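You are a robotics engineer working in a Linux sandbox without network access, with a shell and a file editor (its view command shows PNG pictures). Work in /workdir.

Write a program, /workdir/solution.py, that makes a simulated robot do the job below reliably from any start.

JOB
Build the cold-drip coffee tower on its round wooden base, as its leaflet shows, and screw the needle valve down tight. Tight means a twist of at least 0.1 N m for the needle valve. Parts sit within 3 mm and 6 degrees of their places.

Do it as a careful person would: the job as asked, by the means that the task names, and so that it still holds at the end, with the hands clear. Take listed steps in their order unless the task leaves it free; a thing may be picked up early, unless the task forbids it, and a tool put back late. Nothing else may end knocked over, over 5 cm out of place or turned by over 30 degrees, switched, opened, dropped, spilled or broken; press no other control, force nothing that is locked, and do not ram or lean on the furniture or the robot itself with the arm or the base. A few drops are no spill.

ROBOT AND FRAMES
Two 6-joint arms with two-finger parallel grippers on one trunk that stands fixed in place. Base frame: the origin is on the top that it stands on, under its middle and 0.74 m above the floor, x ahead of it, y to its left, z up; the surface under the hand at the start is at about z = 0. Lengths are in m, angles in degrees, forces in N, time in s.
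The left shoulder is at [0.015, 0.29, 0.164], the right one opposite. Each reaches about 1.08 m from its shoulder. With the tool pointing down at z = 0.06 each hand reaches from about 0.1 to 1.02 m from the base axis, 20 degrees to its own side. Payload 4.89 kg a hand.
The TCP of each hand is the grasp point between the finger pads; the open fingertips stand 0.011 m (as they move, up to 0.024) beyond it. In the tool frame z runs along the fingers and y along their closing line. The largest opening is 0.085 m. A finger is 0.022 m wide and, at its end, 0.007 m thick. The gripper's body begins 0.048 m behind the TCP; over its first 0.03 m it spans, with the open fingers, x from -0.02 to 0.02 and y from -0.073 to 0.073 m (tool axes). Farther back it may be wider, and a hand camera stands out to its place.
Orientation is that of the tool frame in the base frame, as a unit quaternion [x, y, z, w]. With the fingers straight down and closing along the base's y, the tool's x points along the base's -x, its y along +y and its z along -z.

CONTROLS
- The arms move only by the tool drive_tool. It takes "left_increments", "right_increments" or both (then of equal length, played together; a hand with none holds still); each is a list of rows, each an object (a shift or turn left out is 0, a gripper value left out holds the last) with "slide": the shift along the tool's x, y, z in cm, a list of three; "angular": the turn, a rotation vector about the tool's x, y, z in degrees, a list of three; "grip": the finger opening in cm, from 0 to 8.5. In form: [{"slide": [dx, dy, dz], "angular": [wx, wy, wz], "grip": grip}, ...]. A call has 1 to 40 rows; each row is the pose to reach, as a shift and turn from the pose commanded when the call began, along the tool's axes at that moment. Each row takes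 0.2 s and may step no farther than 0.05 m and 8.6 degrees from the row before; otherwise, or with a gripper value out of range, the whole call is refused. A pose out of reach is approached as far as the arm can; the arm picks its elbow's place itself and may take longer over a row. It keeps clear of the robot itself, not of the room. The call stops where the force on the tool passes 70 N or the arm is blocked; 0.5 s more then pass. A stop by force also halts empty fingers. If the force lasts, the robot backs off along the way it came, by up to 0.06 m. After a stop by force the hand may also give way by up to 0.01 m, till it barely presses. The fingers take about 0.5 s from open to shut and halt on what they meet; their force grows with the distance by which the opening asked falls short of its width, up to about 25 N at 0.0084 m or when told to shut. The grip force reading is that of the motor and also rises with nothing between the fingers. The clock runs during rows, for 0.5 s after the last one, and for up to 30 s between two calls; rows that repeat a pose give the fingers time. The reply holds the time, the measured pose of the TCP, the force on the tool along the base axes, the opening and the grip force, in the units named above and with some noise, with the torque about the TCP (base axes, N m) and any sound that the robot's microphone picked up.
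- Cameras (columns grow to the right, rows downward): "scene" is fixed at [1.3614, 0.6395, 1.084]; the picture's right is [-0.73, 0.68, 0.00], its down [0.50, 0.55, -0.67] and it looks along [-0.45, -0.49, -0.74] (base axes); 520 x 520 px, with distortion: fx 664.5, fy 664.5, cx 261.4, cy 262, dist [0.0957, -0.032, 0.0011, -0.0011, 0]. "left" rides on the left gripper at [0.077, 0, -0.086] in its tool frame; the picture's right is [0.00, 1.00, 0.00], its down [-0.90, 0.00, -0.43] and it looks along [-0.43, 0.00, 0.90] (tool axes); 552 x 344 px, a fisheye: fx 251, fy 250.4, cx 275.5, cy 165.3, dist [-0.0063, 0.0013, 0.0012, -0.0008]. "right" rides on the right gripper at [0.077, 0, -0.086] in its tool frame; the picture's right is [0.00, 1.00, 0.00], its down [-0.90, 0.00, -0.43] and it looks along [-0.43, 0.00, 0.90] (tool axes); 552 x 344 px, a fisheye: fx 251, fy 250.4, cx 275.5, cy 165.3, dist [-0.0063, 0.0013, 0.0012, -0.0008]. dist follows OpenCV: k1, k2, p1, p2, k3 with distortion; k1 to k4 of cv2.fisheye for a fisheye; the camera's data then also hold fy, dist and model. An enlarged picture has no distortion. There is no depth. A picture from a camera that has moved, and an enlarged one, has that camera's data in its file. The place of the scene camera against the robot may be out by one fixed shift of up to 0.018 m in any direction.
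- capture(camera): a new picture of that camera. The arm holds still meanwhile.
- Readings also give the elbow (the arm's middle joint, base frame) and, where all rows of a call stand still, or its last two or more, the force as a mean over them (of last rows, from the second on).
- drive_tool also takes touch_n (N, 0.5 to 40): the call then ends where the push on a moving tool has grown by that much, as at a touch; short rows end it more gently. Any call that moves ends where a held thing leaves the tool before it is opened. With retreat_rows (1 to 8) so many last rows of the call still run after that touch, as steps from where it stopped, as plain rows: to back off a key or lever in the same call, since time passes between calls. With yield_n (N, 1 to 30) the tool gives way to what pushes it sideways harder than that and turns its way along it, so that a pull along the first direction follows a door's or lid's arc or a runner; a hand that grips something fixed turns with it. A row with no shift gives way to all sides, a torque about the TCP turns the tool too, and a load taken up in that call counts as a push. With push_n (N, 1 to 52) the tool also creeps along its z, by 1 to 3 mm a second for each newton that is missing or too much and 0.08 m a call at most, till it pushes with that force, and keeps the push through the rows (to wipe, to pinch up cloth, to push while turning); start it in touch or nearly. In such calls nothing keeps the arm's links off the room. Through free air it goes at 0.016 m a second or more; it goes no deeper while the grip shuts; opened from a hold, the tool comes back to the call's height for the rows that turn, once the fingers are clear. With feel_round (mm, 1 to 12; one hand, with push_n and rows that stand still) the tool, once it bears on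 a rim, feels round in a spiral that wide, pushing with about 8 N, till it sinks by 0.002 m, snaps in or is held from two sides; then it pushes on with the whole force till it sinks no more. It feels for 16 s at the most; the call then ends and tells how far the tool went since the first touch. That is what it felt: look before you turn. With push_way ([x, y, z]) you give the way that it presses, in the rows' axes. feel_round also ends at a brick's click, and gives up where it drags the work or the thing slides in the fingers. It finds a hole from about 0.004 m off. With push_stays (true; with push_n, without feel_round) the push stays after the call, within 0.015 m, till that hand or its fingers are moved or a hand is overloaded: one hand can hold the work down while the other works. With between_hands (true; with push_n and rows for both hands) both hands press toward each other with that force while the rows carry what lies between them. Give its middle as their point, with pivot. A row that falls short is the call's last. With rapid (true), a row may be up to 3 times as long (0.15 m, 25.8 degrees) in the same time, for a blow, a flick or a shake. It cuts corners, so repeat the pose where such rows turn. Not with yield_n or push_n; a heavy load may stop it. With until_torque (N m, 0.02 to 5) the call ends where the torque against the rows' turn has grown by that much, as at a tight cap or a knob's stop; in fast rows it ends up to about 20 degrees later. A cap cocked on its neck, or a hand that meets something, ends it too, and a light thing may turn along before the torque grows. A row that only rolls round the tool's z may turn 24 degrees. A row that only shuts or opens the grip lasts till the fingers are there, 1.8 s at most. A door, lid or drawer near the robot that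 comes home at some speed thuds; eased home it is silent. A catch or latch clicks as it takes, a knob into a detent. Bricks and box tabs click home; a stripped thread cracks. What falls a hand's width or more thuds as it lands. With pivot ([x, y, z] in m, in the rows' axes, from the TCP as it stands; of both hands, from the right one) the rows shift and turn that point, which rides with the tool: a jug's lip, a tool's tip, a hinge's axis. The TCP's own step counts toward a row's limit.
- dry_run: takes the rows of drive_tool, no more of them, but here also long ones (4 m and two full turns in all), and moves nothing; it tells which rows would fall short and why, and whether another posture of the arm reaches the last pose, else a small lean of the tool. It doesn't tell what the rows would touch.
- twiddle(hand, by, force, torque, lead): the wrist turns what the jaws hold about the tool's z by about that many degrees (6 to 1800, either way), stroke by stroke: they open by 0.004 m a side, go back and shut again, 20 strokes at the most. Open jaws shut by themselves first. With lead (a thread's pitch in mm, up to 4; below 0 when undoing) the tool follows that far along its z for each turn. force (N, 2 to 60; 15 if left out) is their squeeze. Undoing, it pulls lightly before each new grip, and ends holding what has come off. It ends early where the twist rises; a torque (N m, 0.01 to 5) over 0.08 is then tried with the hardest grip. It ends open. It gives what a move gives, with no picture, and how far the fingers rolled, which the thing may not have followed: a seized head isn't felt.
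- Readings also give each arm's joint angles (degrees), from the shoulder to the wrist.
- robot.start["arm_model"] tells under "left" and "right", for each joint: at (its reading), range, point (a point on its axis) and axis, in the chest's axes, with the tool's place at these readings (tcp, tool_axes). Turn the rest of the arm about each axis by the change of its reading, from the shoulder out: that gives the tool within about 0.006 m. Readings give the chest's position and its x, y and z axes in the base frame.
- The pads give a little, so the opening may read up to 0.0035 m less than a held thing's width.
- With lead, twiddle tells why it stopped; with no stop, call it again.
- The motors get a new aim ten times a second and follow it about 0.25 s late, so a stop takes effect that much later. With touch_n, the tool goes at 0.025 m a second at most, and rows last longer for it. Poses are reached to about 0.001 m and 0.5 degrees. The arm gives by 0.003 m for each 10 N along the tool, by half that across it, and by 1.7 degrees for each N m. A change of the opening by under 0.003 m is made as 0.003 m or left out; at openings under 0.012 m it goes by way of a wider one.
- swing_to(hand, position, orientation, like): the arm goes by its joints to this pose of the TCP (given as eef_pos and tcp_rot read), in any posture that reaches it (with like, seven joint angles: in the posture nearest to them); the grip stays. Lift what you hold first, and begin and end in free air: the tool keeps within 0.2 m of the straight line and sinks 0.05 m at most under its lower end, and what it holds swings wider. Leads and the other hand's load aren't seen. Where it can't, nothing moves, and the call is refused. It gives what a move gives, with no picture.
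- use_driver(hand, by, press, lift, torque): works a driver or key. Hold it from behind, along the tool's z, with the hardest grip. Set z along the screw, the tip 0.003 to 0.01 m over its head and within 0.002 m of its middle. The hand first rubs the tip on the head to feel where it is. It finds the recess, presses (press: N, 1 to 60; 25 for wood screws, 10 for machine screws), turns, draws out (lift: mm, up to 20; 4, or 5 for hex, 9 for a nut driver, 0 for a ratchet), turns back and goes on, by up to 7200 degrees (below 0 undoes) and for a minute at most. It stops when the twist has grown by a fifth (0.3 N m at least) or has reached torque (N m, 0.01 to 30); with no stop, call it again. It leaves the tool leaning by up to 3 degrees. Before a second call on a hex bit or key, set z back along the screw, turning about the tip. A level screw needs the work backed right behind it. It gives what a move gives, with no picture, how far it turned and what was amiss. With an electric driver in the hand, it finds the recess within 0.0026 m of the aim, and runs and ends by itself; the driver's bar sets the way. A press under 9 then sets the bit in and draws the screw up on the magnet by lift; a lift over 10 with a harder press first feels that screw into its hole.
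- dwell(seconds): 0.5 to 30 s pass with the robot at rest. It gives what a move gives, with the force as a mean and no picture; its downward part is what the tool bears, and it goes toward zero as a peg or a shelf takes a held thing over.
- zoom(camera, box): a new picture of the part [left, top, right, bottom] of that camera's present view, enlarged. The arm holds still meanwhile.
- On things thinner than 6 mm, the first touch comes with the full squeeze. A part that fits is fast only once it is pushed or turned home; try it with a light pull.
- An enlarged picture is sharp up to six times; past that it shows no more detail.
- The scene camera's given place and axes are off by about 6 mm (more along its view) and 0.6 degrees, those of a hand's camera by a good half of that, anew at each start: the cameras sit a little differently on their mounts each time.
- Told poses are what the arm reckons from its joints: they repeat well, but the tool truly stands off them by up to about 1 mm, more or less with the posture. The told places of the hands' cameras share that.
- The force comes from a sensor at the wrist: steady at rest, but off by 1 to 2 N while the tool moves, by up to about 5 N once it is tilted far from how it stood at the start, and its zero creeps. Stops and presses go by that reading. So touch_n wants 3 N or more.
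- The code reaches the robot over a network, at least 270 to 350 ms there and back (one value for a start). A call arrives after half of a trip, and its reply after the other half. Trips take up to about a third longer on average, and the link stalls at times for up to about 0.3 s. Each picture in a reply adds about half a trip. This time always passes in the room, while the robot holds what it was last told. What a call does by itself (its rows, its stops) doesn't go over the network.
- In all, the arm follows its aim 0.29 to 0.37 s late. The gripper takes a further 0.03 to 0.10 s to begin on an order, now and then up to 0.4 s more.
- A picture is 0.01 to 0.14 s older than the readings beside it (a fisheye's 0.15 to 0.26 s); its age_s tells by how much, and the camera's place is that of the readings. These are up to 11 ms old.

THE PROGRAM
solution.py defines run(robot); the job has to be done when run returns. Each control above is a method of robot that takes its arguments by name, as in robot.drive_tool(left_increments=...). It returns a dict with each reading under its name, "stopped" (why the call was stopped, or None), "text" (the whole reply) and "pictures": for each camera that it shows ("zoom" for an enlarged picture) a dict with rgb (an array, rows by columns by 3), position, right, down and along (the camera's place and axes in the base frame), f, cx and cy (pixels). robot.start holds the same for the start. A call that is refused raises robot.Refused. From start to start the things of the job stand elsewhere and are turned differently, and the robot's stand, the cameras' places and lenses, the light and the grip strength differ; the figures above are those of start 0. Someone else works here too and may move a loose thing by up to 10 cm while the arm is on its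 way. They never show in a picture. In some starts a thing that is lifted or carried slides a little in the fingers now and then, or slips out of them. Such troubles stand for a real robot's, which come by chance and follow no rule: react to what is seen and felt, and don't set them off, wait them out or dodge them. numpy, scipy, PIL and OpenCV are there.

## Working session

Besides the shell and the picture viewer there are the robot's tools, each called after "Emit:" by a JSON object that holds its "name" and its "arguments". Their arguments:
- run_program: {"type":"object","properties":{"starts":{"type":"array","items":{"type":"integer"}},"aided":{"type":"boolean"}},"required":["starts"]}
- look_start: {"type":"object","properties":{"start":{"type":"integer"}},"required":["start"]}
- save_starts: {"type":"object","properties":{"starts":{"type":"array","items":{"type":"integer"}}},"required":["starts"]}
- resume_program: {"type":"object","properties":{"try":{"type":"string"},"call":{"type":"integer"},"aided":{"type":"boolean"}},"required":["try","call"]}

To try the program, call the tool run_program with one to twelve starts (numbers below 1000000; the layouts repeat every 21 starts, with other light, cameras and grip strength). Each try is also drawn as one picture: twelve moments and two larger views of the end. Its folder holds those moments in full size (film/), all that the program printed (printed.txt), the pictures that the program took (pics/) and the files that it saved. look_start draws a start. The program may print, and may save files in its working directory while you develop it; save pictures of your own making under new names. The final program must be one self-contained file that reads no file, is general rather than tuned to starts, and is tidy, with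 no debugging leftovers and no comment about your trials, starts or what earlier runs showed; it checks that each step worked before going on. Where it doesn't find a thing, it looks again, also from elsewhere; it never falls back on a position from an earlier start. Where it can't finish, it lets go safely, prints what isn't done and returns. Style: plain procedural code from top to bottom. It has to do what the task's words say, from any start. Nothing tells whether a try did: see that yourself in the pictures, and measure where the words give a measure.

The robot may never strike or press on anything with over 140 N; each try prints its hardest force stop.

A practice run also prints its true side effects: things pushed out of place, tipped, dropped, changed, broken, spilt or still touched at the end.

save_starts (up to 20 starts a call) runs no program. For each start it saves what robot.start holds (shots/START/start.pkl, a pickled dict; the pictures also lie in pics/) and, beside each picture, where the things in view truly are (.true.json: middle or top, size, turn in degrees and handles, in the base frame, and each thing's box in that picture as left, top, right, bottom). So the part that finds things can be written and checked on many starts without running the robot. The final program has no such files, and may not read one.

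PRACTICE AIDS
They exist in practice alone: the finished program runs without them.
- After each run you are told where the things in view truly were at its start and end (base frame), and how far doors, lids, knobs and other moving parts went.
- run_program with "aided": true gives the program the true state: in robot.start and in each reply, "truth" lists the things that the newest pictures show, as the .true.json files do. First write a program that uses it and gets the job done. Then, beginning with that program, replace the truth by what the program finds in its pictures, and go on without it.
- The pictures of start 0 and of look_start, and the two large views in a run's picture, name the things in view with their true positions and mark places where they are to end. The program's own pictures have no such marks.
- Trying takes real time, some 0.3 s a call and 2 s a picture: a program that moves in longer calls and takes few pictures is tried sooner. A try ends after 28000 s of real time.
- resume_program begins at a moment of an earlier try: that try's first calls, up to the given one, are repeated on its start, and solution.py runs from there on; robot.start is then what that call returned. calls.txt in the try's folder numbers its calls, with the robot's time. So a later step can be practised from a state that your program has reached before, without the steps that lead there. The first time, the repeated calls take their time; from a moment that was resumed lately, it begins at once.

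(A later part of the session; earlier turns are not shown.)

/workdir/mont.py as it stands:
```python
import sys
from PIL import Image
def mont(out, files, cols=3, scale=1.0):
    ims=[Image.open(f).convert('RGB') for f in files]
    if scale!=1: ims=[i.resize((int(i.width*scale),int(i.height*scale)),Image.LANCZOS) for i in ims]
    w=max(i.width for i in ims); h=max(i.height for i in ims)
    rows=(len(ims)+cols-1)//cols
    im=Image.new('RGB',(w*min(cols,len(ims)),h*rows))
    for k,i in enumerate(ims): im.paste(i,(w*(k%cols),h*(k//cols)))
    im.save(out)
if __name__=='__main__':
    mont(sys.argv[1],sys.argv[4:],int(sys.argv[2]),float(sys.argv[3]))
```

View /workdir/tmp/end.png

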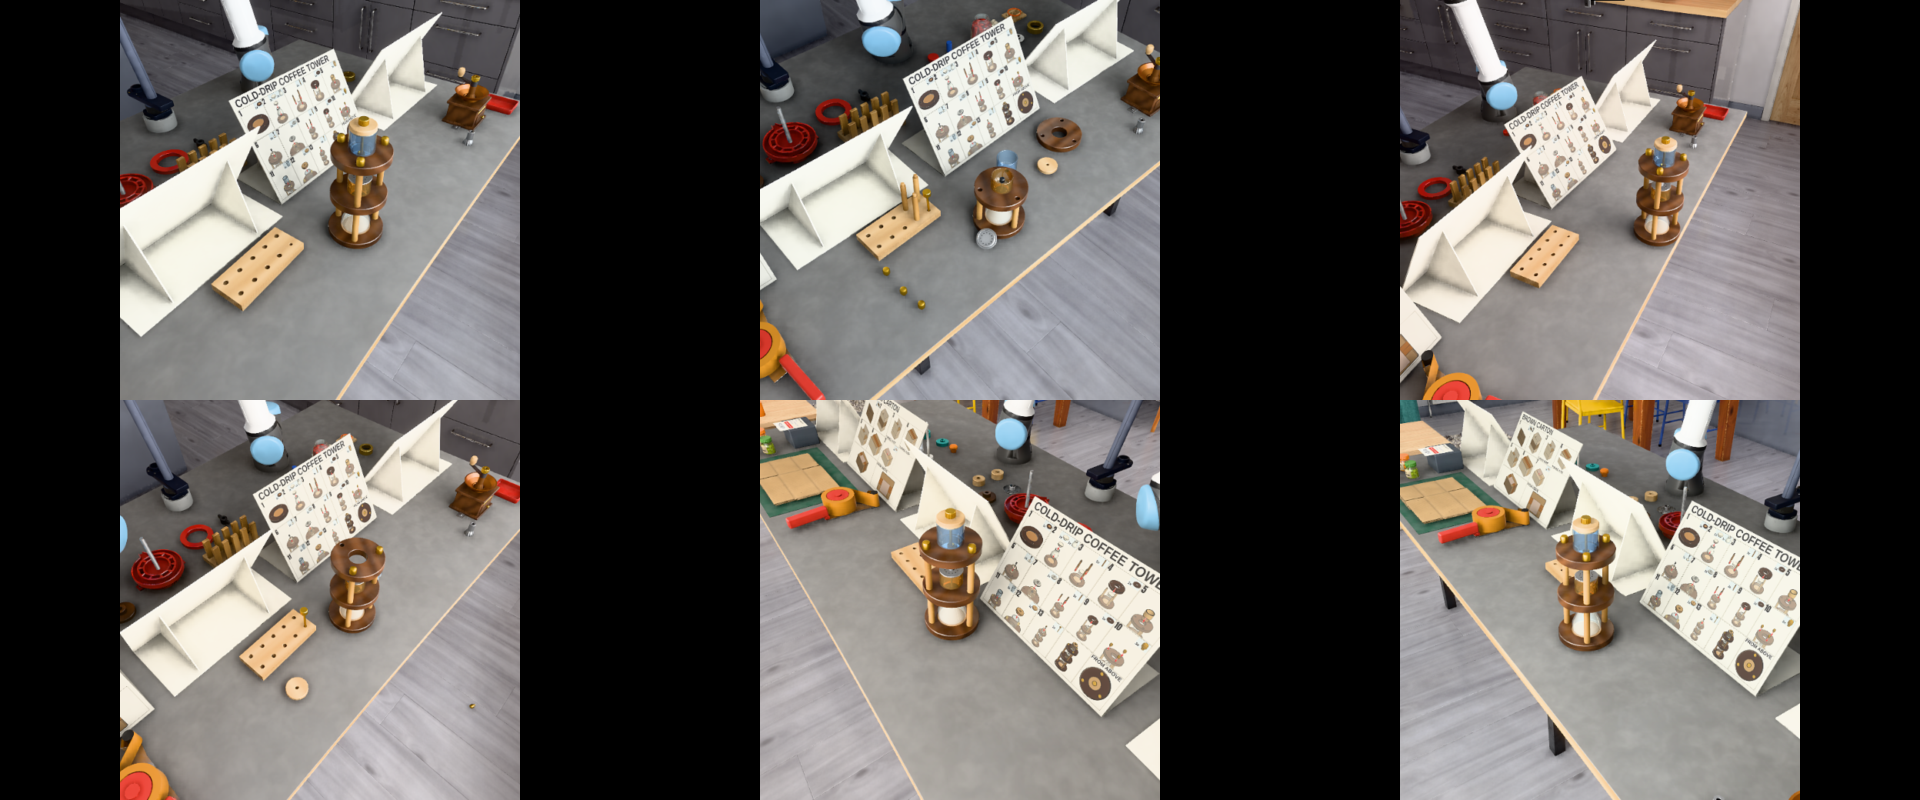

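Emit:
{"name": "run_program", "arguments": {"starts": [67,68,69,70,72,73], "aided": false}}

```text
start 67: the program ran to its end; ended at 1388 s after 576 calls; force stops 0; side effects: none; picture: runs/054_start67/film.png
truly, at the start (base frame, m): tower base middle [0.827, 0.023, 0.01], turned 94.0 degrees; tower post middle [0.733, -0.143, 0.07], turned 90.0 degrees; tower post middle [0.687, -0.269, 0.07], turned 90.0 degrees; tower post middle [0.687, -0.227, 0.07], turned 90.0 degrees; tower post middle [0.687, -0.185, 0.07], turned 90.0 degrees; tower post middle [0.687, -0.143, 0.07], turned 90.0 degrees; tower post middle [0.687, -0.101, 0.07], turned 90.0 degrees; brass finial middle [0.704, -0.353, 0.013], turned -51.0 degrees; brass finial middle [0.681, 0.085, 0.013], turned -50.0 degrees; brass finial middle [0.785, -0.275, 0.013], turned 26.0 degrees; tower ring middle [0.917, 0.319, 0.01], turned -5.0 degrees; tower ring middle [0.742, 0.338, 0.01], turned 85.0 degrees; small carafe middle [0.749, 0.183, 0.036], turned 4.0 degrees; drip funnel middle [0.938, 0.178, 0.009], turned 8.0 degrees; amber coffee chamber middle [0.84, 0.175, 0.033], turned 87.0 degrees; stemmed filter middle [0.797, -0.36, 0.027], turned -52.0 degrees
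truly, at the end (base frame, m): tower base middle [0.827, 0.022, 0.01], turned 93.0 degrees; tower post middle [0.772, 0.019, 0.182], turned 93.0 degrees; tower post middle [0.857, -0.024, 0.068], turned -166.0 degrees; tower post middle [0.772, 0.019, 0.068], turned 94.0 degrees; tower post middle [0.852, 0.071, 0.067], turned 96.0 degrees; tower post middle [0.856, -0.025, 0.182], turned 2.0 degrees; tower post middle [0.852, 0.07, 0.182], turned 142.0 degrees; brass finial middle [0.856, -0.025, 0.254], turned -137.0 degrees; brass finial middle [0.853, 0.07, 0.254], turned 12.0 degrees; brass finial middle [0.772, 0.02, 0.254], turned -69.0 degrees; tower ring middle [0.827, 0.022, 0.24], turned -28.0 degrees; tower ring middle [0.827, 0.022, 0.125], turned -27.0 degrees; small carafe middle [0.828, 0.021, 0.052], turned 27.0 degrees; drip funnel middle [0.828, 0.022, 0.09], turned 2.0 degrees; amber coffee chamber middle [0.827, 0.021, 0.14], turned -170.0 degrees; stemmed filter middle [0.826, 0.021, 0.138], turned 42.0 degrees
Trying again, because the needle has slipped out of the fingers.
The needle is found, fallen over.
The tower is built and the needle valve is tight.

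start 68: the program ran to its end; ended at 1198 s after 507 calls; force stops 0; side effects: none; picture: runs/054_start68/film.png
truly, at the start (base frame, m): tower base middle [0.827, -0.011, 0.01], turned 88.0 degrees; tower post middle [0.733, -0.193, 0.07], turned 90.0 degrees; tower post middle [0.687, -0.319, 0.07], turned 90.0 degrees; tower post middle [0.687, -0.277, 0.07], turned 90.0 degrees; tower post middle [0.687, -0.235, 0.07], turned 90.0 degrees; tower post middle [0.687, -0.193, 0.07], turned 90.0 degrees; tower post middle [0.687, -0.151, 0.07], turned 90.0 degrees; brass finial middle [0.911, -0.318, 0.013], turned 27.0 degrees; brass finial middle [0.847, -0.307, 0.013], turned 56.0 degrees; brass finial middle [0.95, -0.344, 0.013], turned -51.0 degrees; tower ring middle [0.901, 0.35, 0.01], turned -83.0 degrees; tower ring middle [0.718, 0.3, 0.01], turned 95.0 degrees; small carafe middle [0.724, 0.138, 0.036], turned -77.0 degrees; drip funnel middle [0.851, 0.219, 0.009], turned -139.0 degrees; amber coffee chamber middle [0.837, 0.119, 0.033], turned 87.0 degrees; stemmed filter middle [0.94, -0.119, 0.027], turned -88.0 degrees
truly, at the end (base frame, m): tower base middle [0.826, -0.011, 0.01], turned 88.0 degrees; tower post middle [0.854, 0.035, 0.182], turned 108.0 degrees; tower post middle [0.851, -0.059, 0.068], turned 150.0 degrees; tower post middle [0.771, -0.009, 0.068], turned 88.0 degrees; tower post middle [0.851, -0.06, 0.182], turned -152.0 degrees; tower post middle [0.77, -0.009, 0.182], turned 138.0 degrees; tower post middle [0.855, 0.036, 0.068], turned 79.0 degrees; brass finial middle [0.85, -0.06, 0.254], turned 17.0 degrees; brass finial middle [0.854, 0.035, 0.254], turned 172.0 degrees; brass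 finial middle [0.769, -0.009, 0.254], turned -34.0 degrees; tower ring middle [0.826, -0.011, 0.125], turned -152.0 degrees; tower ring middle [0.825, -0.011, 0.24], turned -32.0 degrees; small carafe middle [0.826, -0.012, 0.052], turned -19.0 degrees; drip funnel middle [0.826, -0.012, 0.09], turned -70.0 degrees; amber coffee chamber middle [0.826, -0.012, 0.14], turned 164.0 degrees; stemmed filter middle [0.826, -0.012, 0.138], turned -138.0 degrees
The tower is built and the needle valve is tight.

start 69: the program ran to its end; ended at 1415 s after 633 calls; force stops 0; side effects: none; picture: runs/054_start69/film.png
truly, at the start (base frame, m): tower base middle [0.799, -0.033, 0.01], turned 90.0 degrees; tower post middle [0.738, -0.234, 0.07], turned 89.0 degrees; tower post middle [0.69, -0.36, 0.07], turned 89.0 degrees; tower post middle [0.691, -0.318, 0.07], turned 89.0 degrees; tower post middle [0.691, -0.276, 0.07], turned 89.0 degrees; tower post middle [0.692, -0.234, 0.07], turned 89.0 degrees; tower post middle [0.692, -0.192, 0.07], turned 89.0 degrees; brass finial middle [0.902, -0.236, 0.013], turned 61.0 degrees; brass finial middle [0.937, -0.202, 0.013], turned -180.0 degrees; brass finial middle [0.871, -0.324, 0.013], turned -18.0 degrees; tower ring middle [0.907, 0.294, 0.01], turned -178.0 degrees; tower ring middle [0.753, 0.271, 0.01], turned 90.0 degrees; small carafe middle [0.778, 0.134, 0.036], turned 106.0 degrees; drip funnel middle [0.93, 0.046, 0.009], turned -142.0 degrees; amber coffee chamber middle [0.865, 0.143, 0.033], turned -90.0 degrees; stemmed filter middle [0.992, -0.201, 0.027], turned -119.0 degrees
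truly, at the end (base frame, m): tower base middle [0.799, -0.033, 0.01], turned 90.0 degrees; tower post middle [0.744, -0.032, 0.182], turned 90.0 degrees; tower post middle [0.827, 0.015, 0.068], turned 170.0 degrees; tower post middle [0.826, -0.08, 0.068], turned 89.0 degrees; tower post middle [0.744, -0.032, 0.068], turned 89.0 degrees; tower post middle [0.827, 0.014, 0.182], turned -101.0 degrees; tower post middle [0.826, -0.08, 0.182], turned 170.0 degrees; brass finial middle [0.826, -0.081, 0.254], turned 61.0 degrees; brass finial middle [0.744, -0.032, 0.254], turned -177.0 degrees; brass finial middle [0.827, 0.014, 0.254], turned -179.0 degrees; tower ring middle [0.799, -0.033, 0.24], turned -151.0 degrees; tower ring middle [0.799, -0.033, 0.125], turned -31.0 degrees; small carafe middle [0.799, -0.033, 0.052], turned 135.0 degrees; drip funnel middle [0.799, -0.032, 0.09], turned -53.0 degrees; amber coffee chamber middle [0.8, -0.033, 0.14], turned -88.0 degrees; stemmed filter middle [0.8, -0.033, 0.138], turned -48.0 degrees
The chamber is found.
Trying again, because the chamber has moved.
The tower is built and the needle valve is tight.

start 70: the program ran to its end; ended at 1255 s after 559 calls; force stops 0; side effects: none; picture: runs/054_start70/film.png
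truly, at the start (base frame, m): tower base middle [0.82, -0.01, 0.01], turned 90.0 degrees; tower post middle [0.737, -0.193, 0.07], turned 89.0 degrees; tower post middle [0.69, -0.318, 0.07], turned 89.0 degrees; tower post middle [0.69, -0.276, 0.07], turned 89.0 degrees; tower post middle [0.69, -0.234, 0.07], turned 89.0 degrees; tower post middle [0.691, -0.192, 0.07], turned 89.0 degrees; tower post middle [0.691, -0.15, 0.07], turned 89.0 degrees; brass finial middle [0.67, -0.408, 0.013], turned -67.0 degrees; brass finial middle [0.909, -0.216, 0.013], turned -43.0 degrees; brass finial middle [0.708, -0.059, 0.013], turned 163.0 degrees; tower ring middle [0.916, 0.301, 0.01], turned -134.0 degrees; tower ring middle [0.724, 0.34, 0.01], turned 3.0 degrees; small carafe middle [0.736, 0.161, 0.036], turned -63.0 degrees; drip funnel middle [0.974, 0.155, 0.009], turned -15.0 degrees; amber coffee chamber middle [0.942, 0.051, 0.033], turned 161.0 degrees; stemmed filter middle [0.708, 0.048, 0.027], turned 29.0 degrees
truly, at the end (base frame, m): tower base middle [0.82, -0.01, 0.01], turned 90.0 degrees; tower post middle [0.764, -0.009, 0.182], turned 49.0 degrees; tower post middle [0.847, -0.057, 0.068], turned 142.0 degrees; tower post middle [0.765, -0.009, 0.068], turned 91.0 degrees; tower post middle [0.846, -0.058, 0.182], turned -147.0 degrees; tower post middle [0.847, 0.037, 0.068], turned 110.0 degrees; tower post middle [0.847, 0.038, 0.182], turned 180.0 degrees; brass finial middle [0.847, 0.037, 0.254], turned -146.0 degrees; brass finial middle [0.846, -0.058, 0.254], turned -64.0 degrees; brass finial middle [0.764, -0.01, 0.254], turned 163.0 degrees; tower ring middle [0.819, -0.01, 0.125], turned -150.0 degrees; tower ring middle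 [0.819, -0.01, 0.24], turned -151.0 degrees; small carafe middle [0.819, -0.011, 0.052], turned -13.0 degrees; drip funnel middle [0.82, -0.011, 0.09], turned -15.0 degrees; amber coffee chamber middle [0.82, -0.01, 0.14], turned 151.0 degrees; stemmed filter middle [0.82, -0.01, 0.138], turned 41.0 degrees
Trying again, because the right hand cannot bring the vessel to its place.
The tower is built and the needle valve is tight.

start 72: the program ran to its end; ended at 1289 s after 569 calls; force stops 0; side effects: none; picture: runs/054_start72/film.png
truly, at the start (base frame, m): tower base middle [0.76, 0.188, 0.01], turned 5.0 degrees; tower post middle [0.776, -0.013, 0.07], turned 80.0 degrees; tower post middle [0.71, -0.13, 0.07], turned 80.0 degrees; tower post middle [0.717, -0.088, 0.07], turned 80.0 degrees; tower post middle [0.724, -0.047, 0.07], turned 80.0 degrees; tower post middle [0.731, -0.005, 0.07], turned 80.0 degrees; tower post middle [0.738, 0.036, 0.07], turned 80.0 degrees; brass finial middle [0.846, -0.026, 0.013], turned 52.0 degrees; brass finial middle [0.84, -0.105, 0.013], turned -131.0 degrees; brass finial middle [0.726, -0.207, 0.013], turned 73.0 degrees; tower ring middle [0.901, 0.556, 0.01], turned 177.0 degrees; tower ring middle [0.73, 0.475, 0.01], turned 90.0 degrees; small carafe middle [0.736, 0.323, 0.036], turned 99.0 degrees; drip funnel middle [0.92, 0.285, 0.009], turned 10.0 degrees; amber coffee chamber middle [0.889, 0.404, 0.033], turned -39.0 degrees; stemmed filter middle [0.881, 0.188, 0.027], turned 92.0 degrees
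truly, at the end (base frame, m): tower base middle [0.76, 0.188, 0.01], turned 6.0 degrees; tower post middle [0.716, 0.156, 0.182], turned 76.0 degrees; tower post middle [0.81, 0.165, 0.068], turned 86.0 degrees; tower post middle [0.755, 0.242, 0.068], turned 76.0 degrees; tower post middle [0.716, 0.155, 0.067], turned 75.0 degrees; tower post middle [0.81, 0.164, 0.182], turned 76.0 degrees; tower post middle [0.756, 0.242, 0.182], turned 76.0 degrees; brass finial middle [0.756, 0.242, 0.254], turned 26.0 degrees; brass finial middle [0.716, 0.156, 0.254], turned -135.0 degrees; brass finial middle [0.81, 0.164, 0.254], turned -50.0 degrees; tower ring middle [0.761, 0.187, 0.24], turned 125.0 degrees; tower ring middle [0.761, 0.187, 0.125], turned 125.0 degrees; small carafe middle [0.759, 0.188, 0.052], turned 95.0 degrees; drip funnel middle [0.76, 0.187, 0.09], turned 5.0 degrees; amber coffee chamber middle [0.76, 0.187, 0.14], turned -43.0 degrees; stemmed filter middle [0.761, 0.187, 0.138], turned -154.0 degrees
The tower is built and the needle valve is tight.

start 73: the program ran to its end; ended at 1475 s after 628 calls; force stops 0; side effects: none; picture: runs/054_start73/film.png
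truly, at the start (base frame, m): tower base middle [0.873, 0.155, 0.01], turned -160.0 degrees; tower post middle [0.733, 0.007, 0.07], turned 90.0 degrees; tower post middle [0.687, -0.119, 0.07], turned 90.0 degrees; tower post middle [0.687, -0.077, 0.07], turned 90.0 degrees; tower post middle [0.687, -0.035, 0.07], turned 90.0 degrees; tower post middle [0.687, 0.007, 0.07], turned 90.0 degrees; tower post middle [0.687, 0.049, 0.07], turned 90.0 degrees; brass finial middle [0.776, -0.02, 0.013], turned -172.0 degrees; brass finial middle [0.845, -0.156, 0.013], turned -14.0 degrees; brass finial middle [0.838, -0.192, 0.013], turned 74.0 degrees; tower ring middle [0.914, 0.581, 0.01], turned -52.0 degrees; tower ring middle [0.697, 0.479, 0.01], turned 93.0 degrees; small carafe middle [0.763, 0.319, 0.036], turned 79.0 degrees; drip funnel middle [0.949, 0.41, 0.009], turned 31.0 degrees; amber coffee chamber middle [0.862, 0.3, 0.033], turned -54.0 degrees; stemmed filter middle [0.692, 0.231, 0.027], turned -100.0 degrees
truly, at the end (base frame, m): tower base middle [0.873, 0.155, 0.01], turned -160.0 degrees; tower post middle [0.819, 0.165, 0.182], turned 91.0 degrees; tower post middle [0.908, 0.197, 0.068], turned 112.0 degrees; tower post middle [0.892, 0.104, 0.068], turned 141.0 degrees; tower post middle [0.819, 0.165, 0.067], turned 91.0 degrees; tower post middle [0.908, 0.197, 0.182], turned 179.0 degrees; tower post middle [0.891, 0.103, 0.182], turned -150.0 degrees; brass finial middle [0.891, 0.103, 0.254], turned 82.0 degrees; brass finial middle [0.819, 0.165, 0.254], turned -99.0 degrees; brass finial middle [0.908, 0.197, 0.254], turned -143.0 degrees; tower ring middle [0.873, 0.155, 0.24], turned -160.0 degrees; tower ring middle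 [0.873, 0.155, 0.125], turned 80.0 degrees; small carafe middle [0.873, 0.155, 0.052], turned 79.0 degrees; drip funnel middle [0.873, 0.154, 0.09], turned 32.0 degrees; amber coffee chamber middle [0.873, 0.155, 0.14], turned 37.0 degrees; stemmed filter middle [0.873, 0.154, 0.138], turned 10.0 degrees
Trying again, because the sieve has slipped out of the fingers.
The sieve is found.
The finial is found, fallen over.
Trying again, because the finial has moved.
Trying again, because the needle has slipped out of the fingers.
The needle is found.
The tower is built and the needle valve is tight.
```

```bash
cd /workdir && cp solution.py tmp/solution_054.py && cp -r src tmp/src_054 && python3 mont.py tmp/end.png 3 1.0 runs/054_start*/film/11* && for d in runs/054_start*; do echo $d; tail -4 $d/calls.txt | cut -c1-200; done
```

```text
runs/054_start67
573 1378.2 s drive_tool
574 1379.7 s drive_tool
575 1382.1 s drive_tool
576 1387.9 s drive_tool
runs/054_start68
504 1188.9 s drive_tool
505 1190.3 s drive_tool
506 1192.7 s drive_tool
507 1198.1 s drive_tool
runs/054_start69
630 1405.3 s drive_tool
631 1407.7 s drive_tool
632 1413.3 s drive_tool
633 1414.8 s drive_tool
runs/054_start70
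556 1246.3 s drive_tool
557 1247.6 s drive_tool
558 1249.9 s drive_tool
559 1255.2 s drive_tool
runs/054_start72
566 1278.2 s drive_tool
567 1279.7 s drive_tool
568 1282.1 s drive_tool
569 1288.5 s drive_tool
runs/054_start73
625 1465.0 s drive_tool
626 1466.4 s drive_tool
627 1468.8 s drive_tool
628 1475.3 s drive_tool
```

View /workdir/tmp/end.png

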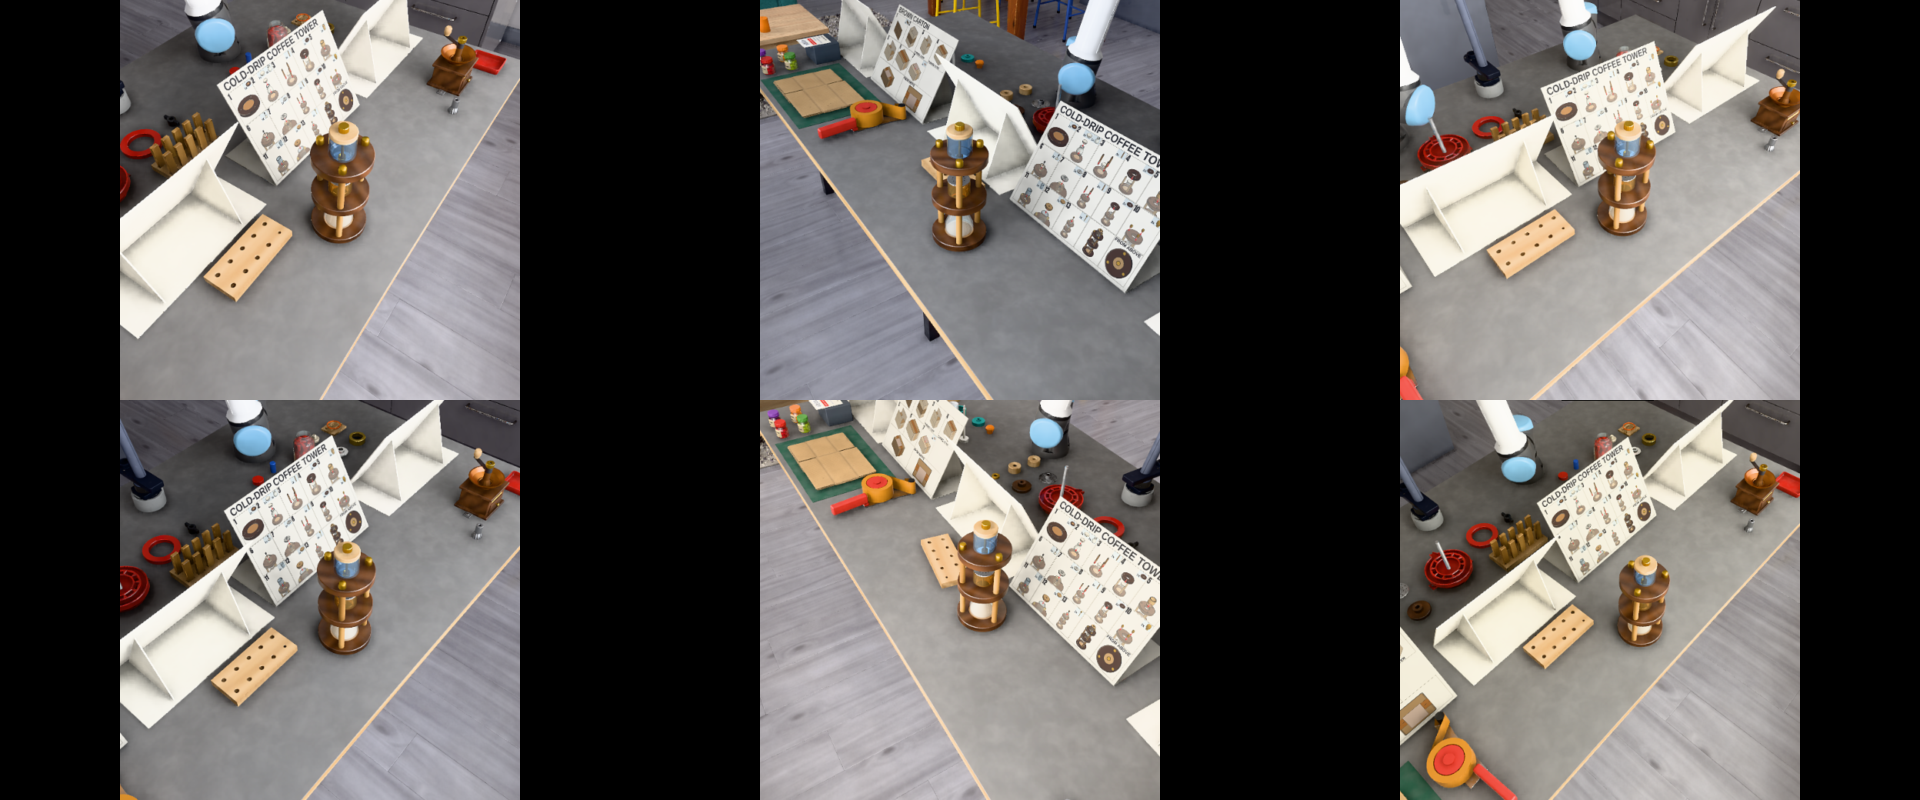

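```bash
cd /workdir && sed -n 1,30p solution.py; echo ...; grep -n '#' solution.py | cut -c1-170; echo; grep -nE 'open\(|pickle|truth|note\(|imwrite|\.save|np\.load|import |sleep' solution.py; grep -niE 'trial|earlier|start [0-9]|run [0-9]|debug|todo' solution.py; grep -n 'print(' solution.py | cut -c1-170; tail -60 solution.py
```

```text
"""Build the cold-drip coffee tower in the order of its leaflet and screw the needle valve tight.

The hands' cameras find the parts by fitting their outlines. Every grasp and every way is checked against a model of the arms
and of the table. Parts that no hand can take where they stand are first carried nearer, or slid nearer with the needle's tip.
Each part is looked at before it is taken, in the fingers, and in its seat. Lengths are in m unless said otherwise.
"""
import contextlib
import itertools

import cv2
import numpy as np
from scipy import ndimage
from scipy.optimize import least_squares
from scipy.sparse.csgraph import dijkstra
from scipy.spatial.transform import Rotation

MM = 0.001
UP = np.array([0.0, 0.0, 1.0])
SIDE = {"left": 1.0, "right": -1.0}
OTHER = {"left": "right", "right": "left"}


class Trouble(Exception):
    """A step cannot be finished."""


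class Slip(Trouble):
    """A part has left the fingers."""


...
35:# ---------------------------------------------------------------- the arms
119:# ---------------------------------------------------------------- the parts
121:# Each part is turned from a profile: (radius, height) in mm, from its foot up the outside and down the inside.
122:# The socket is the mouth of the needle's hole in the rack.
138:# The corners of each profile that show as edges even where they are not its outline.
141:# The three post holes of the base and of a ring, in the part's frame.
158:# Where on a part (radius, height) its colour shows, and the limits of that colour against the table's:
159:# the logarithms of brightness, of red over green and of green over blue.
170:# The rack's size, the places of the posts and of the needle in it, and how high their feet stand there.
175:# The least share of a part's edges that must agree with a picture.
178:# Parts that may lie on their side: the height of the foot's middle then, and how the axis rises (degrees).
181:# Where a part is pinched: its width there, the lowest height on its axis that the pads cover, the lowest height
182:# that a pad's corner may reach, and how much higher it can still be held (all in mm).
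186:# The rim of a cover: its width and its height over the foot (mm).
188:# The order of the leaflet: what comes next, the height of its foot over the base's foot, and how deep it goes in (mm).
192:# Parts that may be let go some way (mm) over their seats, since they slide home by themselves.
196:# ---------------------------------------------------------------- keeping clear
387:# ---------------------------------------------------------------- moving
463:    # A part is carried slowly, so that it does not roll far if it slips.
477:# ---------------------------------------------------------------- seeing
737:# ---------------------------------------------------------------- finding things
976:# ---------------------------------------------------------------- choosing grasps
978:# A grasp is a lean of the fingers from the part's axis and a style: deep or shallow, on a part that stands or lies, or on its head.
992:    # On a fallen part, the pads' lowest corner dips past its axis; a shallow grasp leaves room to tilt the hand.
1104:# ---------------------------------------------------------------- the first look round
1199:# ---------------------------------------------------------------- watching the parts
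1236:    # Two views from one hand agree better than one from each.
1380:        # A part may sink in the fingers, but it does not rise.
1423:# ---------------------------------------------------------------- taking and setting down
1472:        # A needle that leans in its hole would jam there and take the rack along.
1557:# ---------------------------------------------------------------- bringing parts within reach
1561:# How the needle's tip pulls a part: the tip's height, the height at which it touches, how far behind the part's axis
1562:# it stands there, and the longest pull (mm); then how far it may slant (degrees).
1567:# Rough pinches on the lying needle: how far from its tip, how far under its axis the fingertips reach, the opening,
1568:# how the closing line is turned from square (degrees), and how much the pinch is worth.
1749:        # The shaft must not lean forward, or it pushes at the top of the head.
1939:# ---------------------------------------------------------------- the needle valve
1942:# The twist that stops a stroke and the twist that counts as tight (N m); the thread's pitch, and its length in degrees.
1944:# How hard the arm and the tower push back when they are strained sideways (N/m).
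2006:            # A pinch beside the needle's axis strains the arm more and more as the stroke goes on.
2015:        # A stop swings the hand back a little, so the twist is measured in short strokes that run on till the pads slip.
2042:# ---------------------------------------------------------------- the job
2044:# What each kind of part stands on, unless that is the base, and on how many of them.

7:import contextlib
8:import itertools
10:import cv2
11:import numpy as np
12:from scipy import ndimage
13:from scipy.optimize import least_squares
14:from scipy.sparse.csgraph import dijkstra
15:from scipy.spatial.transform import Rotation
1330:                    print(f"The {thing['kind']} is found{', fallen over' * bool(is_fallen(thing))}.")
2073:            print(f"Trying again, because {trouble}.")
2152:        print("The tower is built and the needle valve is tight.")
2155:        print(f"Stopped because {trouble}. Not done: {', '.join(undone)}.")
2160:            print(f"The {hand} hand is not parked: {trouble}.")
        hover(job, hand, thing, pose_on({"foot": np.zeros(3), "axes": np.eye(3)}, plan["grasp"], plan["turn"]), seat, 0.01, 0.085)
        measure_seat(job, hand, seat)
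    take(job, thing, plan)
    set_down(job, hand, seat)
    job["built"].append(thing)


def stage(job):
    """Before the tower stands in the way, bring near what could not be taken later."""
    for thing in sorted(loose_parts(job), key=lambda t: t["foot"][0]):
        if thing["kind"] not in ("post", "needle"):
            with contextlib.suppress(Trouble):
                persist(job, bring_near, thing, *imagine(job, step_of(job, thing)), False)
    for action in (bring_base_near, rack_needle):
        with contextlib.suppress(Trouble):
            persist(job, action)


def build(job):
    for number in range(len(job["built"]) - 1, len(STEPS)):
        persist(job, build_step, number)
    persist(job, screw_down)


def new_job(robot):
    job = {"robot": robot, "now": dict(robot.start), "held": {hand: None for hand in SIDE}, "mount": {hand: np.zeros(6) for hand in SIDE},
           "things": [], "blocks": [], "fences": [], "leaflets": [], "built": [], "shunned": [], "goal": None}
    job["aim"] = {hand: tcp(job, hand) for hand in SIDE}
    return job


def leave(job, hand):
    """Set down what a hand still holds, at worst by lowering it till it touches, and take the hand away."""
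    try:
        if job["held"][hand] is not None:
            put_back(job, hand)
    except Trouble:
        if job["held"][hand] is not None:
            top, job["held"][hand] = job["aim"][hand][0], None
            slide(job, hand, top * [1, 1, 0], step=0.004, touch_n=4)
            set_grip(job, hand, job["now"][hand + "_grip_width"] + 0.007)
            slide(job, hand, top, step=0.012)
    park(job, hand)


def run(robot):
    job = new_job(robot)
    try:
        persist(job, learn_mounts, survey(job))
        stage(job)
        build(job)
        print("The tower is built and the needle valve is tight.")
    except Exception as trouble:
        undone = [f"setting the {kind}" for kind, _, _ in STEPS[max(len(job["built"]) - 1, 0):]] + ["tightening the needle valve"]
        print(f"Stopped because {trouble}. Not done: {', '.join(undone)}.")
    for hand in SIDE:
        try:
            leave(job, hand)
        except (Trouble, Missing) as trouble:
            print(f"The {hand} hand is not parked: {trouble}.")
```

Emit:
{"name": "run_program", "arguments": {"starts": [75,77,80,81], "aided": false}}

```text
start 75: the program ran to its end; ended at 1326 s after 556 calls; force stops 0; side effects: none; picture: runs/055_start75/film.png
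truly, at the start (base frame, m): tower base middle [0.821, 0.004, 0.01], turned 102.0 degrees; tower post middle [0.749, -0.174, 0.07], turned 88.0 degrees; tower post middle [0.699, -0.299, 0.07], turned 88.0 degrees; tower post middle [0.7, -0.257, 0.07], turned 88.0 degrees; tower post middle [0.702, -0.215, 0.07], turned 88.0 degrees; tower post middle [0.703, -0.173, 0.07], turned 88.0 degrees; tower post middle [0.704, -0.131, 0.07], turned 88.0 degrees; brass finial middle [0.912, -0.345, 0.013], turned -70.0 degrees; brass finial middle [0.865, -0.312, 0.013], turned 126.0 degrees; brass finial middle [0.8, -0.399, 0.013], turned 86.0 degrees; tower ring middle [0.916, 0.252, 0.01], turned 84.0 degrees; tower ring middle [0.745, 0.399, 0.01], turned -78.0 degrees; small carafe middle [0.712, 0.199, 0.036], turned -117.0 degrees; drip funnel middle [0.966, 0.056, 0.009], turned -81.0 degrees; amber coffee chamber middle [0.983, -0.075, 0.033], turned 141.0 degrees; stemmed filter middle [0.942, -0.193, 0.027], turned -123.0 degrees
truly, at the end (base frame, m): tower base middle [0.821, 0.005, 0.01], turned 102.0 degrees; tower post middle [0.768, -0.006, 0.182], turned 51.0 degrees; tower post middle [0.858, -0.036, 0.067], turned -170.0 degrees; tower post middle [0.768, -0.007, 0.068], turned 91.0 degrees; tower post middle [0.858, -0.035, 0.182], turned -30.0 degrees; tower post middle [0.838, 0.057, 0.068], turned 90.0 degrees; tower post middle [0.838, 0.057, 0.182], turned 151.0 degrees; brass finial middle [0.838, 0.057, 0.254], turned -120.0 degrees; brass finial middle [0.858, -0.035, 0.254], turned -133.0 degrees; brass finial middle [0.768, -0.006, 0.254], turned -171.0 degrees; tower ring middle [0.821, 0.005, 0.125], turned 103.0 degrees; tower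 ring middle [0.821, 0.005, 0.24], turned 102.0 degrees; small carafe middle [0.821, 0.004, 0.052], turned -85.0 degrees; drip funnel middle [0.822, 0.004, 0.09], turned -98.0 degrees; amber coffee chamber middle [0.821, 0.006, 0.14], turned 130.0 degrees; stemmed filter middle [0.821, 0.007, 0.138], turned -32.0 degrees
Trying again, because the fingers have missed the lid.
The lid is found.
Trying again, because the lid has moved.
The tower is built and the needle valve is tight.

start 77: the program ran to its end; ended at 1347 s after 588 calls; force stops 0; side effects: none; picture: runs/055_start77/film.png
truly, at the start (base frame, m): tower base middle [0.844, 0.038, 0.01], turned -170.0 degrees; tower post middle [0.742, -0.132, 0.07], turned 84.0 degrees; tower post middle [0.682, -0.253, 0.07], turned 84.0 degrees; tower post middle [0.687, -0.211, 0.07], turned 84.0 degrees; tower post middle [0.691, -0.169, 0.07], turned 84.0 degrees; tower post middle [0.696, -0.128, 0.07], turned 84.0 degrees; tower post middle [0.7, -0.086, 0.07], turned 84.0 degrees; brass finial middle [0.691, 0.001, 0.013], turned 165.0 degrees; brass finial middle [0.885, -0.226, 0.013], turned -52.0 degrees; brass finial middle [0.853, -0.292, 0.013], turned -109.0 degrees; tower ring middle [0.919, 0.336, 0.01], turned 89.0 degrees; tower ring middle [0.758, 0.372, 0.01], turned 86.0 degrees; small carafe middle [0.8, 0.185, 0.036], turned -8.0 degrees; drip funnel middle [0.939, -0.138, 0.009], turned 132.0 degrees; amber coffee chamber middle [0.918, 0.183, 0.033], turned -55.0 degrees; stemmed filter middle [0.967, -0.045, 0.027], turned 14.0 degrees
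truly, at the end (base frame, m): tower base middle [0.844, 0.038, 0.01], turned -170.0 degrees; tower post middle [0.793, 0.057, 0.182], turned 84.0 degrees; tower post middle [0.854, -0.016, 0.067], turned 85.0 degrees; tower post middle [0.793, 0.057, 0.067], turned 154.0 degrees; tower post middle [0.886, 0.074, 0.068], turned 155.0 degrees; tower post middle [0.886, 0.073, 0.182], turned 124.0 degrees; tower post middle [0.853, -0.016, 0.182], turned -156.0 degrees; brass finial middle [0.885, 0.073, 0.254], turned -152.0 degrees; brass finial middle [0.792, 0.056, 0.254], turned -12.0 degrees; brass finial middle [0.853, -0.016, 0.254], turned 10.0 degrees; tower ring middle [0.844, 0.038, 0.125], turned 70.0 degrees; tower ring middle [0.844, 0.038, 0.24], turned -50.0 degrees; small carafe middle [0.845, 0.038, 0.052], turned 45.0 degrees; drip funnel middle [0.844, 0.039, 0.09], turned 125.0 degrees; amber coffee chamber middle [0.845, 0.038, 0.14], turned -35.0 degrees; stemmed filter middle [0.844, 0.038, 0.138], turned 8.0 degrees
The carafe is found.
Trying again, because the carafe has moved.
The tower is built and the needle valve is tight.

start 80: the program ran to its end; ended at 1373 s after 608 calls; force stops 0; side effects: none; picture: runs/055_start80/film.png
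truly, at the start (base frame, m): tower base middle [0.821, -0.009, 0.01], turned 87.0 degrees; tower post middle [0.733, -0.193, 0.07], turned 90.0 degrees; tower post middle [0.687, -0.319, 0.07], turned 90.0 degrees; tower post middle [0.687, -0.277, 0.07], turned 90.0 degrees; tower post middle [0.687, -0.235, 0.07], turned 90.0 degrees; tower post middle [0.687, -0.193, 0.07], turned 90.0 degrees; tower post middle [0.687, -0.151, 0.07], turned 90.0 degrees; brass finial middle [0.785, -0.262, 0.013], turned 3.0 degrees; brass finial middle [0.715, -0.1, 0.013], turned 41.0 degrees; brass finial middle [0.792, -0.347, 0.013], turned 53.0 degrees; tower ring middle [0.901, 0.274, 0.01], turned -110.0 degrees; tower ring middle [0.698, 0.288, 0.01], turned 97.0 degrees; small carafe middle [0.684, 0.091, 0.036], turned -14.0 degrees; drip funnel middle [0.935, 0.136, 0.009], turned 70.0 degrees; amber coffee chamber middle [0.955, 0.048, 0.033], turned -6.0 degrees; stemmed filter middle [0.986, -0.022, 0.027], turned -166.0 degrees
truly, at the end (base frame, m): tower base middle [0.82, -0.01, 0.01], turned 87.0 degrees; tower post middle [0.849, 0.036, 0.182], turned 107.0 degrees; tower post middle [0.845, -0.059, 0.068], turned 137.0 degrees; tower post middle [0.765, -0.007, 0.068], turned 87.0 degrees; tower post middle [0.844, -0.059, 0.182], turned -164.0 degrees; tower post middle [0.765, -0.007, 0.182], turned 126.0 degrees; tower post middle [0.85, 0.036, 0.067], turned 108.0 degrees; brass finial middle [0.844, -0.059, 0.254], turned -118.0 degrees; brass finial middle [0.764, -0.008, 0.254], turned 38.0 degrees; brass finial middle [0.849, 0.036, 0.254], turned -60.0 degrees; tower ring middle [0.82, -0.01, 0.125], turned -153.0 degrees; tower ring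 middle [0.82, -0.01, 0.24], turned -33.0 degrees; small carafe middle [0.821, -0.011, 0.052], turned 33.0 degrees; drip funnel middle [0.82, -0.01, 0.09], turned 68.0 degrees; amber coffee chamber middle [0.82, -0.01, 0.14], turned -50.0 degrees; stemmed filter middle [0.82, -0.01, 0.138], turned -163.0 degrees
The tower is built and the needle valve is tight.

start 81: the program ran to its end; ended at 1380 s after 654 calls; force stops 0; side effects: none; picture: runs/055_start81/film.png
truly, at the start (base frame, m): tower base middle [0.87, 0.14, 0.01], turned 90.0 degrees; tower post middle [0.785, -0.041, 0.07], turned 87.0 degrees; tower post middle [0.733, -0.164, 0.07], turned 87.0 degrees; tower post middle [0.735, -0.122, 0.07], turned 87.0 degrees; tower post middle [0.737, -0.08, 0.07], turned 87.0 degrees; tower post middle [0.739, -0.038, 0.07], turned 87.0 degrees; tower post middle [0.741, 0.004, 0.07], turned 87.0 degrees; brass finial middle [0.839, -0.027, 0.013], turned 10.0 degrees; brass finial middle [0.859, -0.157, 0.013], turned -133.0 degrees; brass finial middle [0.771, 0.075, 0.013], turned -118.0 degrees; tower ring middle [1.005, 0.467, 0.01], turned -72.0 degrees; tower ring middle [0.804, 0.534, 0.01], turned 6.0 degrees; small carafe middle [0.771, 0.314, 0.036], turned 132.0 degrees; drip funnel middle [1.048, 0.125, 0.009], turned 3.0 degrees; amber coffee chamber middle [0.951, 0.286, 0.033], turned -37.0 degrees; stemmed filter middle [0.911, -0.043, 0.027], turned 86.0 degrees
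truly, at the end (base frame, m): tower base middle [0.87, 0.14, 0.01], turned 90.0 degrees; tower post middle [0.896, 0.093, 0.182], turned 170.0 degrees; tower post middle [0.814, 0.141, 0.182], turned 87.0 degrees; tower post middle [0.897, 0.093, 0.068], turned 136.0 degrees; tower post middle [0.897, 0.188, 0.068], turned 97.0 degrees; tower post middle [0.815, 0.141, 0.068], turned 87.0 degrees; tower post middle [0.897, 0.188, 0.182], turned 165.0 degrees; brass finial middle [0.896, 0.189, 0.254], turned 52.0 degrees; brass finial middle [0.896, 0.094, 0.254], turned 158.0 degrees; brass finial middle [0.814, 0.141, 0.254], turned -119.0 degrees; tower ring middle [0.869, 0.141, 0.24], turned -30.0 degrees; tower ring middle [0.869, 0.14, 0.125], turned -150.0 degrees; small carafe middle [0.87, 0.14, 0.052], turned 152.0 degrees; drip funnel middle [0.869, 0.14, 0.09], turned 7.0 degrees; amber coffee chamber middle [0.87, 0.14, 0.14], turned -37.0 degrees; stemmed filter middle [0.87, 0.141, 0.138], turned 87.0 degrees
The filter is found.
Trying again, because the filter has moved.
The tower is built and the needle valve is tight.
```

```bash
cd /workdir && cmp solution.py tmp/solution_054.py && python3 mont.py tmp/end.png 2 1.5 runs/055_start*/film/11* && sed -n 1939,2041p solution.py; ls runs/055_start75; cat runs/055_start75/printed.txt
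```

```text
# ---------------------------------------------------------------- the needle valve

HOLD_OPENING, HEAD_OPENING = 0.073, 0.031
# The twist that stops a stroke and the twist that counts as tight (N m); the thread's pitch, and its length in degrees.
STALL, TIGHT, PITCH, THREAD = 0.15, 0.13, 0.0008, 1080
# How hard the arm and the tower push back when they are strained sideways (N/m).
STIFFNESS = 2500


def plan_screwing(job, vessel, needle):
    """How one hand can hold the vessel while the other makes the longest clockwise stroke on the needle's head."""
    turns, best = np.arange(360, 0, -5.0), {"worth": 0.0}
    sideways, upright = (abs(LEANS) >= 60) & (STYLES <= SHALLOW), (abs(LEANS) <= 50) & (STYLES == SHALLOW)
    holds = [a.reshape(-1, *a.shape[2:]) for a in poses_round(vessel, [g[sideways] for g in grasps_for("vessel")], turns[::2])]
    grasps = [g[upright] for g in grasps_for("needle")]
    places, axes = poses_round(needle, grasps, turns)
    for holder, turner in OTHER.items():
        firm = ease(job, holder, *holds, HOLD_OPENING, [0 * UP, 0.025 * UP, 0.05 * UP], [vessel], watched=False)
        easy = ease(job, turner, places, axes, HEAD_OPENING, [0 * UP, 0.02 * UP], [needle], watched=False) > 0.25
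        if not easy.any():
            continue
        turning = [body_of(turner, joints_for(turner, places[easy] + rise * UP, axes[easy]), gripper_balls(HEAD_OPENING)) for rise in (0, 0.02)]
        for k in np.flatnonzero(firm > 0.15):
            free, holding = easy.copy(), body_of(holder, joints_for(holder, holds[0][k], holds[1][k]), gripper_balls(0.059))
            free[easy] = np.minimum(*(gap_between(body, holding) for body in turning)) > 2 * ARMS_APART
            lengths = np.cumprod([np.roll(free, -step, 1) for step in range(25)], 0).sum(0)
            worth = (lengths - 3) * (1 - abs(LEANS[upright, None]) / 120) * min(firm[k], 0.7)
            grasp, first = np.unravel_index(worth.argmax(), worth.shape)
            if worth.max() > best["worth"]:
                best = {"worth": worth.max(), "holder": holder, "hold": (holds[0][k], holds[1][k]), "hand": turner,
                        "grasp": [g[grasp] for g in grasps], "turns": turns[first] - 5 * np.arange(lengths[grasp, first])}
    return best


def close_on(job, hand, mark, pose, rise, opening):
    """Come down from above on the tower with open fingers, after a look that puts one of its parts midway between them."""
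    travel(job, hand, pose[0] + rise * UP, pose[1], grip=opening)
    seen = inspect(job, hand, mark, loose(1.5, 1), mark["foot"] + 0.8 * HEIGHT[mark["kind"]] * UP)
    off = 0.7 * seen["there"] * ((seen["foot"] - mark["foot"]) @ pose[1][:, 1]) * pose[1][:, 1]
    mark["foot"], p = mark["foot"] + off, pose[0] + off
    if slide(job, hand, p, pose[1], step=0.005, touch_n=5)["stopped"] and tcp(job, hand)[0][2] > p[2] + 0.002:
        raise Trouble(f"the fingers met something near the {mark['kind']}")


def stroke(job, hand, poses, **options):
    """Pinch the needle's head, turn it through these poses with a light push, open and turn back.
    Tells how far it turned (degrees), why it stopped, and the twist and the force that it met at its end."""
    play(job, hand, poses[:1], grip=0)
    if abs(job["now"][hand + "_grip_width"] - GRIPS["needle"][0] * MM) > 0.004:
        raise Trouble("the fingers have missed the needle's head")
    reply = play(job, hand, [(p - 0.001 * UP, axes) for p, axes in poses], **options)
    offs = angle_between(np.array([axes for _, axes in poses]), tcp(job, hand)[1])
    unloaded = [set_grip(job, hand, HEAD_OPENING), play(job, hand, poses[offs.argmin()::-1])]
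    twist = reply[hand + "_moment"][2] - np.mean([readings[hand + "_moment"][2] for readings in unloaded])
    return offs[0], reply["stopped"] or "", twist, np.subtract(reply[hand + "_contact_force"], unloaded[0][hand + "_contact_force"])


def turn_till_tight(job, hand, needle, grasp, turns):
    """Make strokes, shorter and slower ones near the thread's end, till the twist stops a fresh one at once and proves to be high enough."""
    def turn_through(angles, **options):
        sunk = {**needle, "foot": needle["foot"] - PITCH * min(needle["turned"], THREAD) / 360 * UP}
        poses = [pose_on(sunk, grasp, turn) for turn in angles]
        angle, stopped, twist, force = stroke(job, hand, poses, **options)
        needle["turned"] += angle
        if "left the tool" in stopped:
            needle["foot"] = needle["foot"] + 0.0015 * poses[0][1][:, 2] * [1, 1, 0] / max(np.hypot(*poses[0][1][:2, 2]), 0.3)
        elif not stopped and angle > 25 and needle["turned"] < THREAD:
            # A pinch beside the needle's axis strains the arm more and more as the stroke goes on.
            off = force @ [1, 1j, 0] / STIFFNESS / (1 - np.exp(-1j * np.radians(angle)))
            needle["foot"] = needle["foot"] + np.array([off.real, off.imag, 0]) * min(0.7, 0.0015 / max(abs(off), 1e-9), angle / 80)
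        return "torque" in stopped and angle < 12, twist

    needle.setdefault("turned", 0.0)
    slow, short = np.arange(turns[0], max(turns[-1], turns[0] - 30) - 1, -2.5), turns[0] - np.arange(0, 11, 2.5)
    for _ in range(80):
        stalled = turn_through(turns if needle["turned"] + turns[0] - turns[-1] < THREAD - 90 else slow, until_torque=STALL)[0]
        # A stop swings the hand back a little, so the twist is measured in short strokes that run on till the pads slip.
        if stalled and np.mean([turn_through(short)[1] for _ in range(4)]) > TIGHT and needle["turned"] > THREAD + 45:
            return
    raise Trouble("the needle valve does not get tight")


def screw_down(job):
    """Screw the needle valve tight while the other hand keeps the tower from turning along."""
    vessel, lid, needle = job["built"][-3:]
    plan = plan_screwing(job, vessel, needle)
    if not plan["worth"]:
        raise Trouble("the hands cannot get at the needle valve together")
    holder, hand = plan["holder"], plan["hand"]
    park(job, hand)
    try:
        close_on(job, holder, lid, plan["hold"], 0.05, HOLD_OPENING)
        set_grip(job, holder, 0)
        close_on(job, hand, needle, pose_on(needle, plan["grasp"], plan["turns"][0]), 0.02, HEAD_OPENING)
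        turn_till_tight(job, hand, needle, plan["grasp"], plan["turns"])
    finally:
        for side, opening, rise in ((hand, HEAD_OPENING, 0.02), (holder, HOLD_OPENING, 0.05)):
            if np.linalg.norm(tcp(job, side)[0] - needle["foot"] - 0.08 * UP) < 0.06:
                set_grip(job, side, opening)
                slide(job, side, job["aim"][side][0] + rise * UP, step=0.008)
            park(job, side)


calls.txt
film
film.png
pics
printed.txt
solution.py
Trying again, because the fingers have missed the lid.
The lid is found.
Trying again, because the lid has moved.
The tower is built and the needle valve is tight.
```

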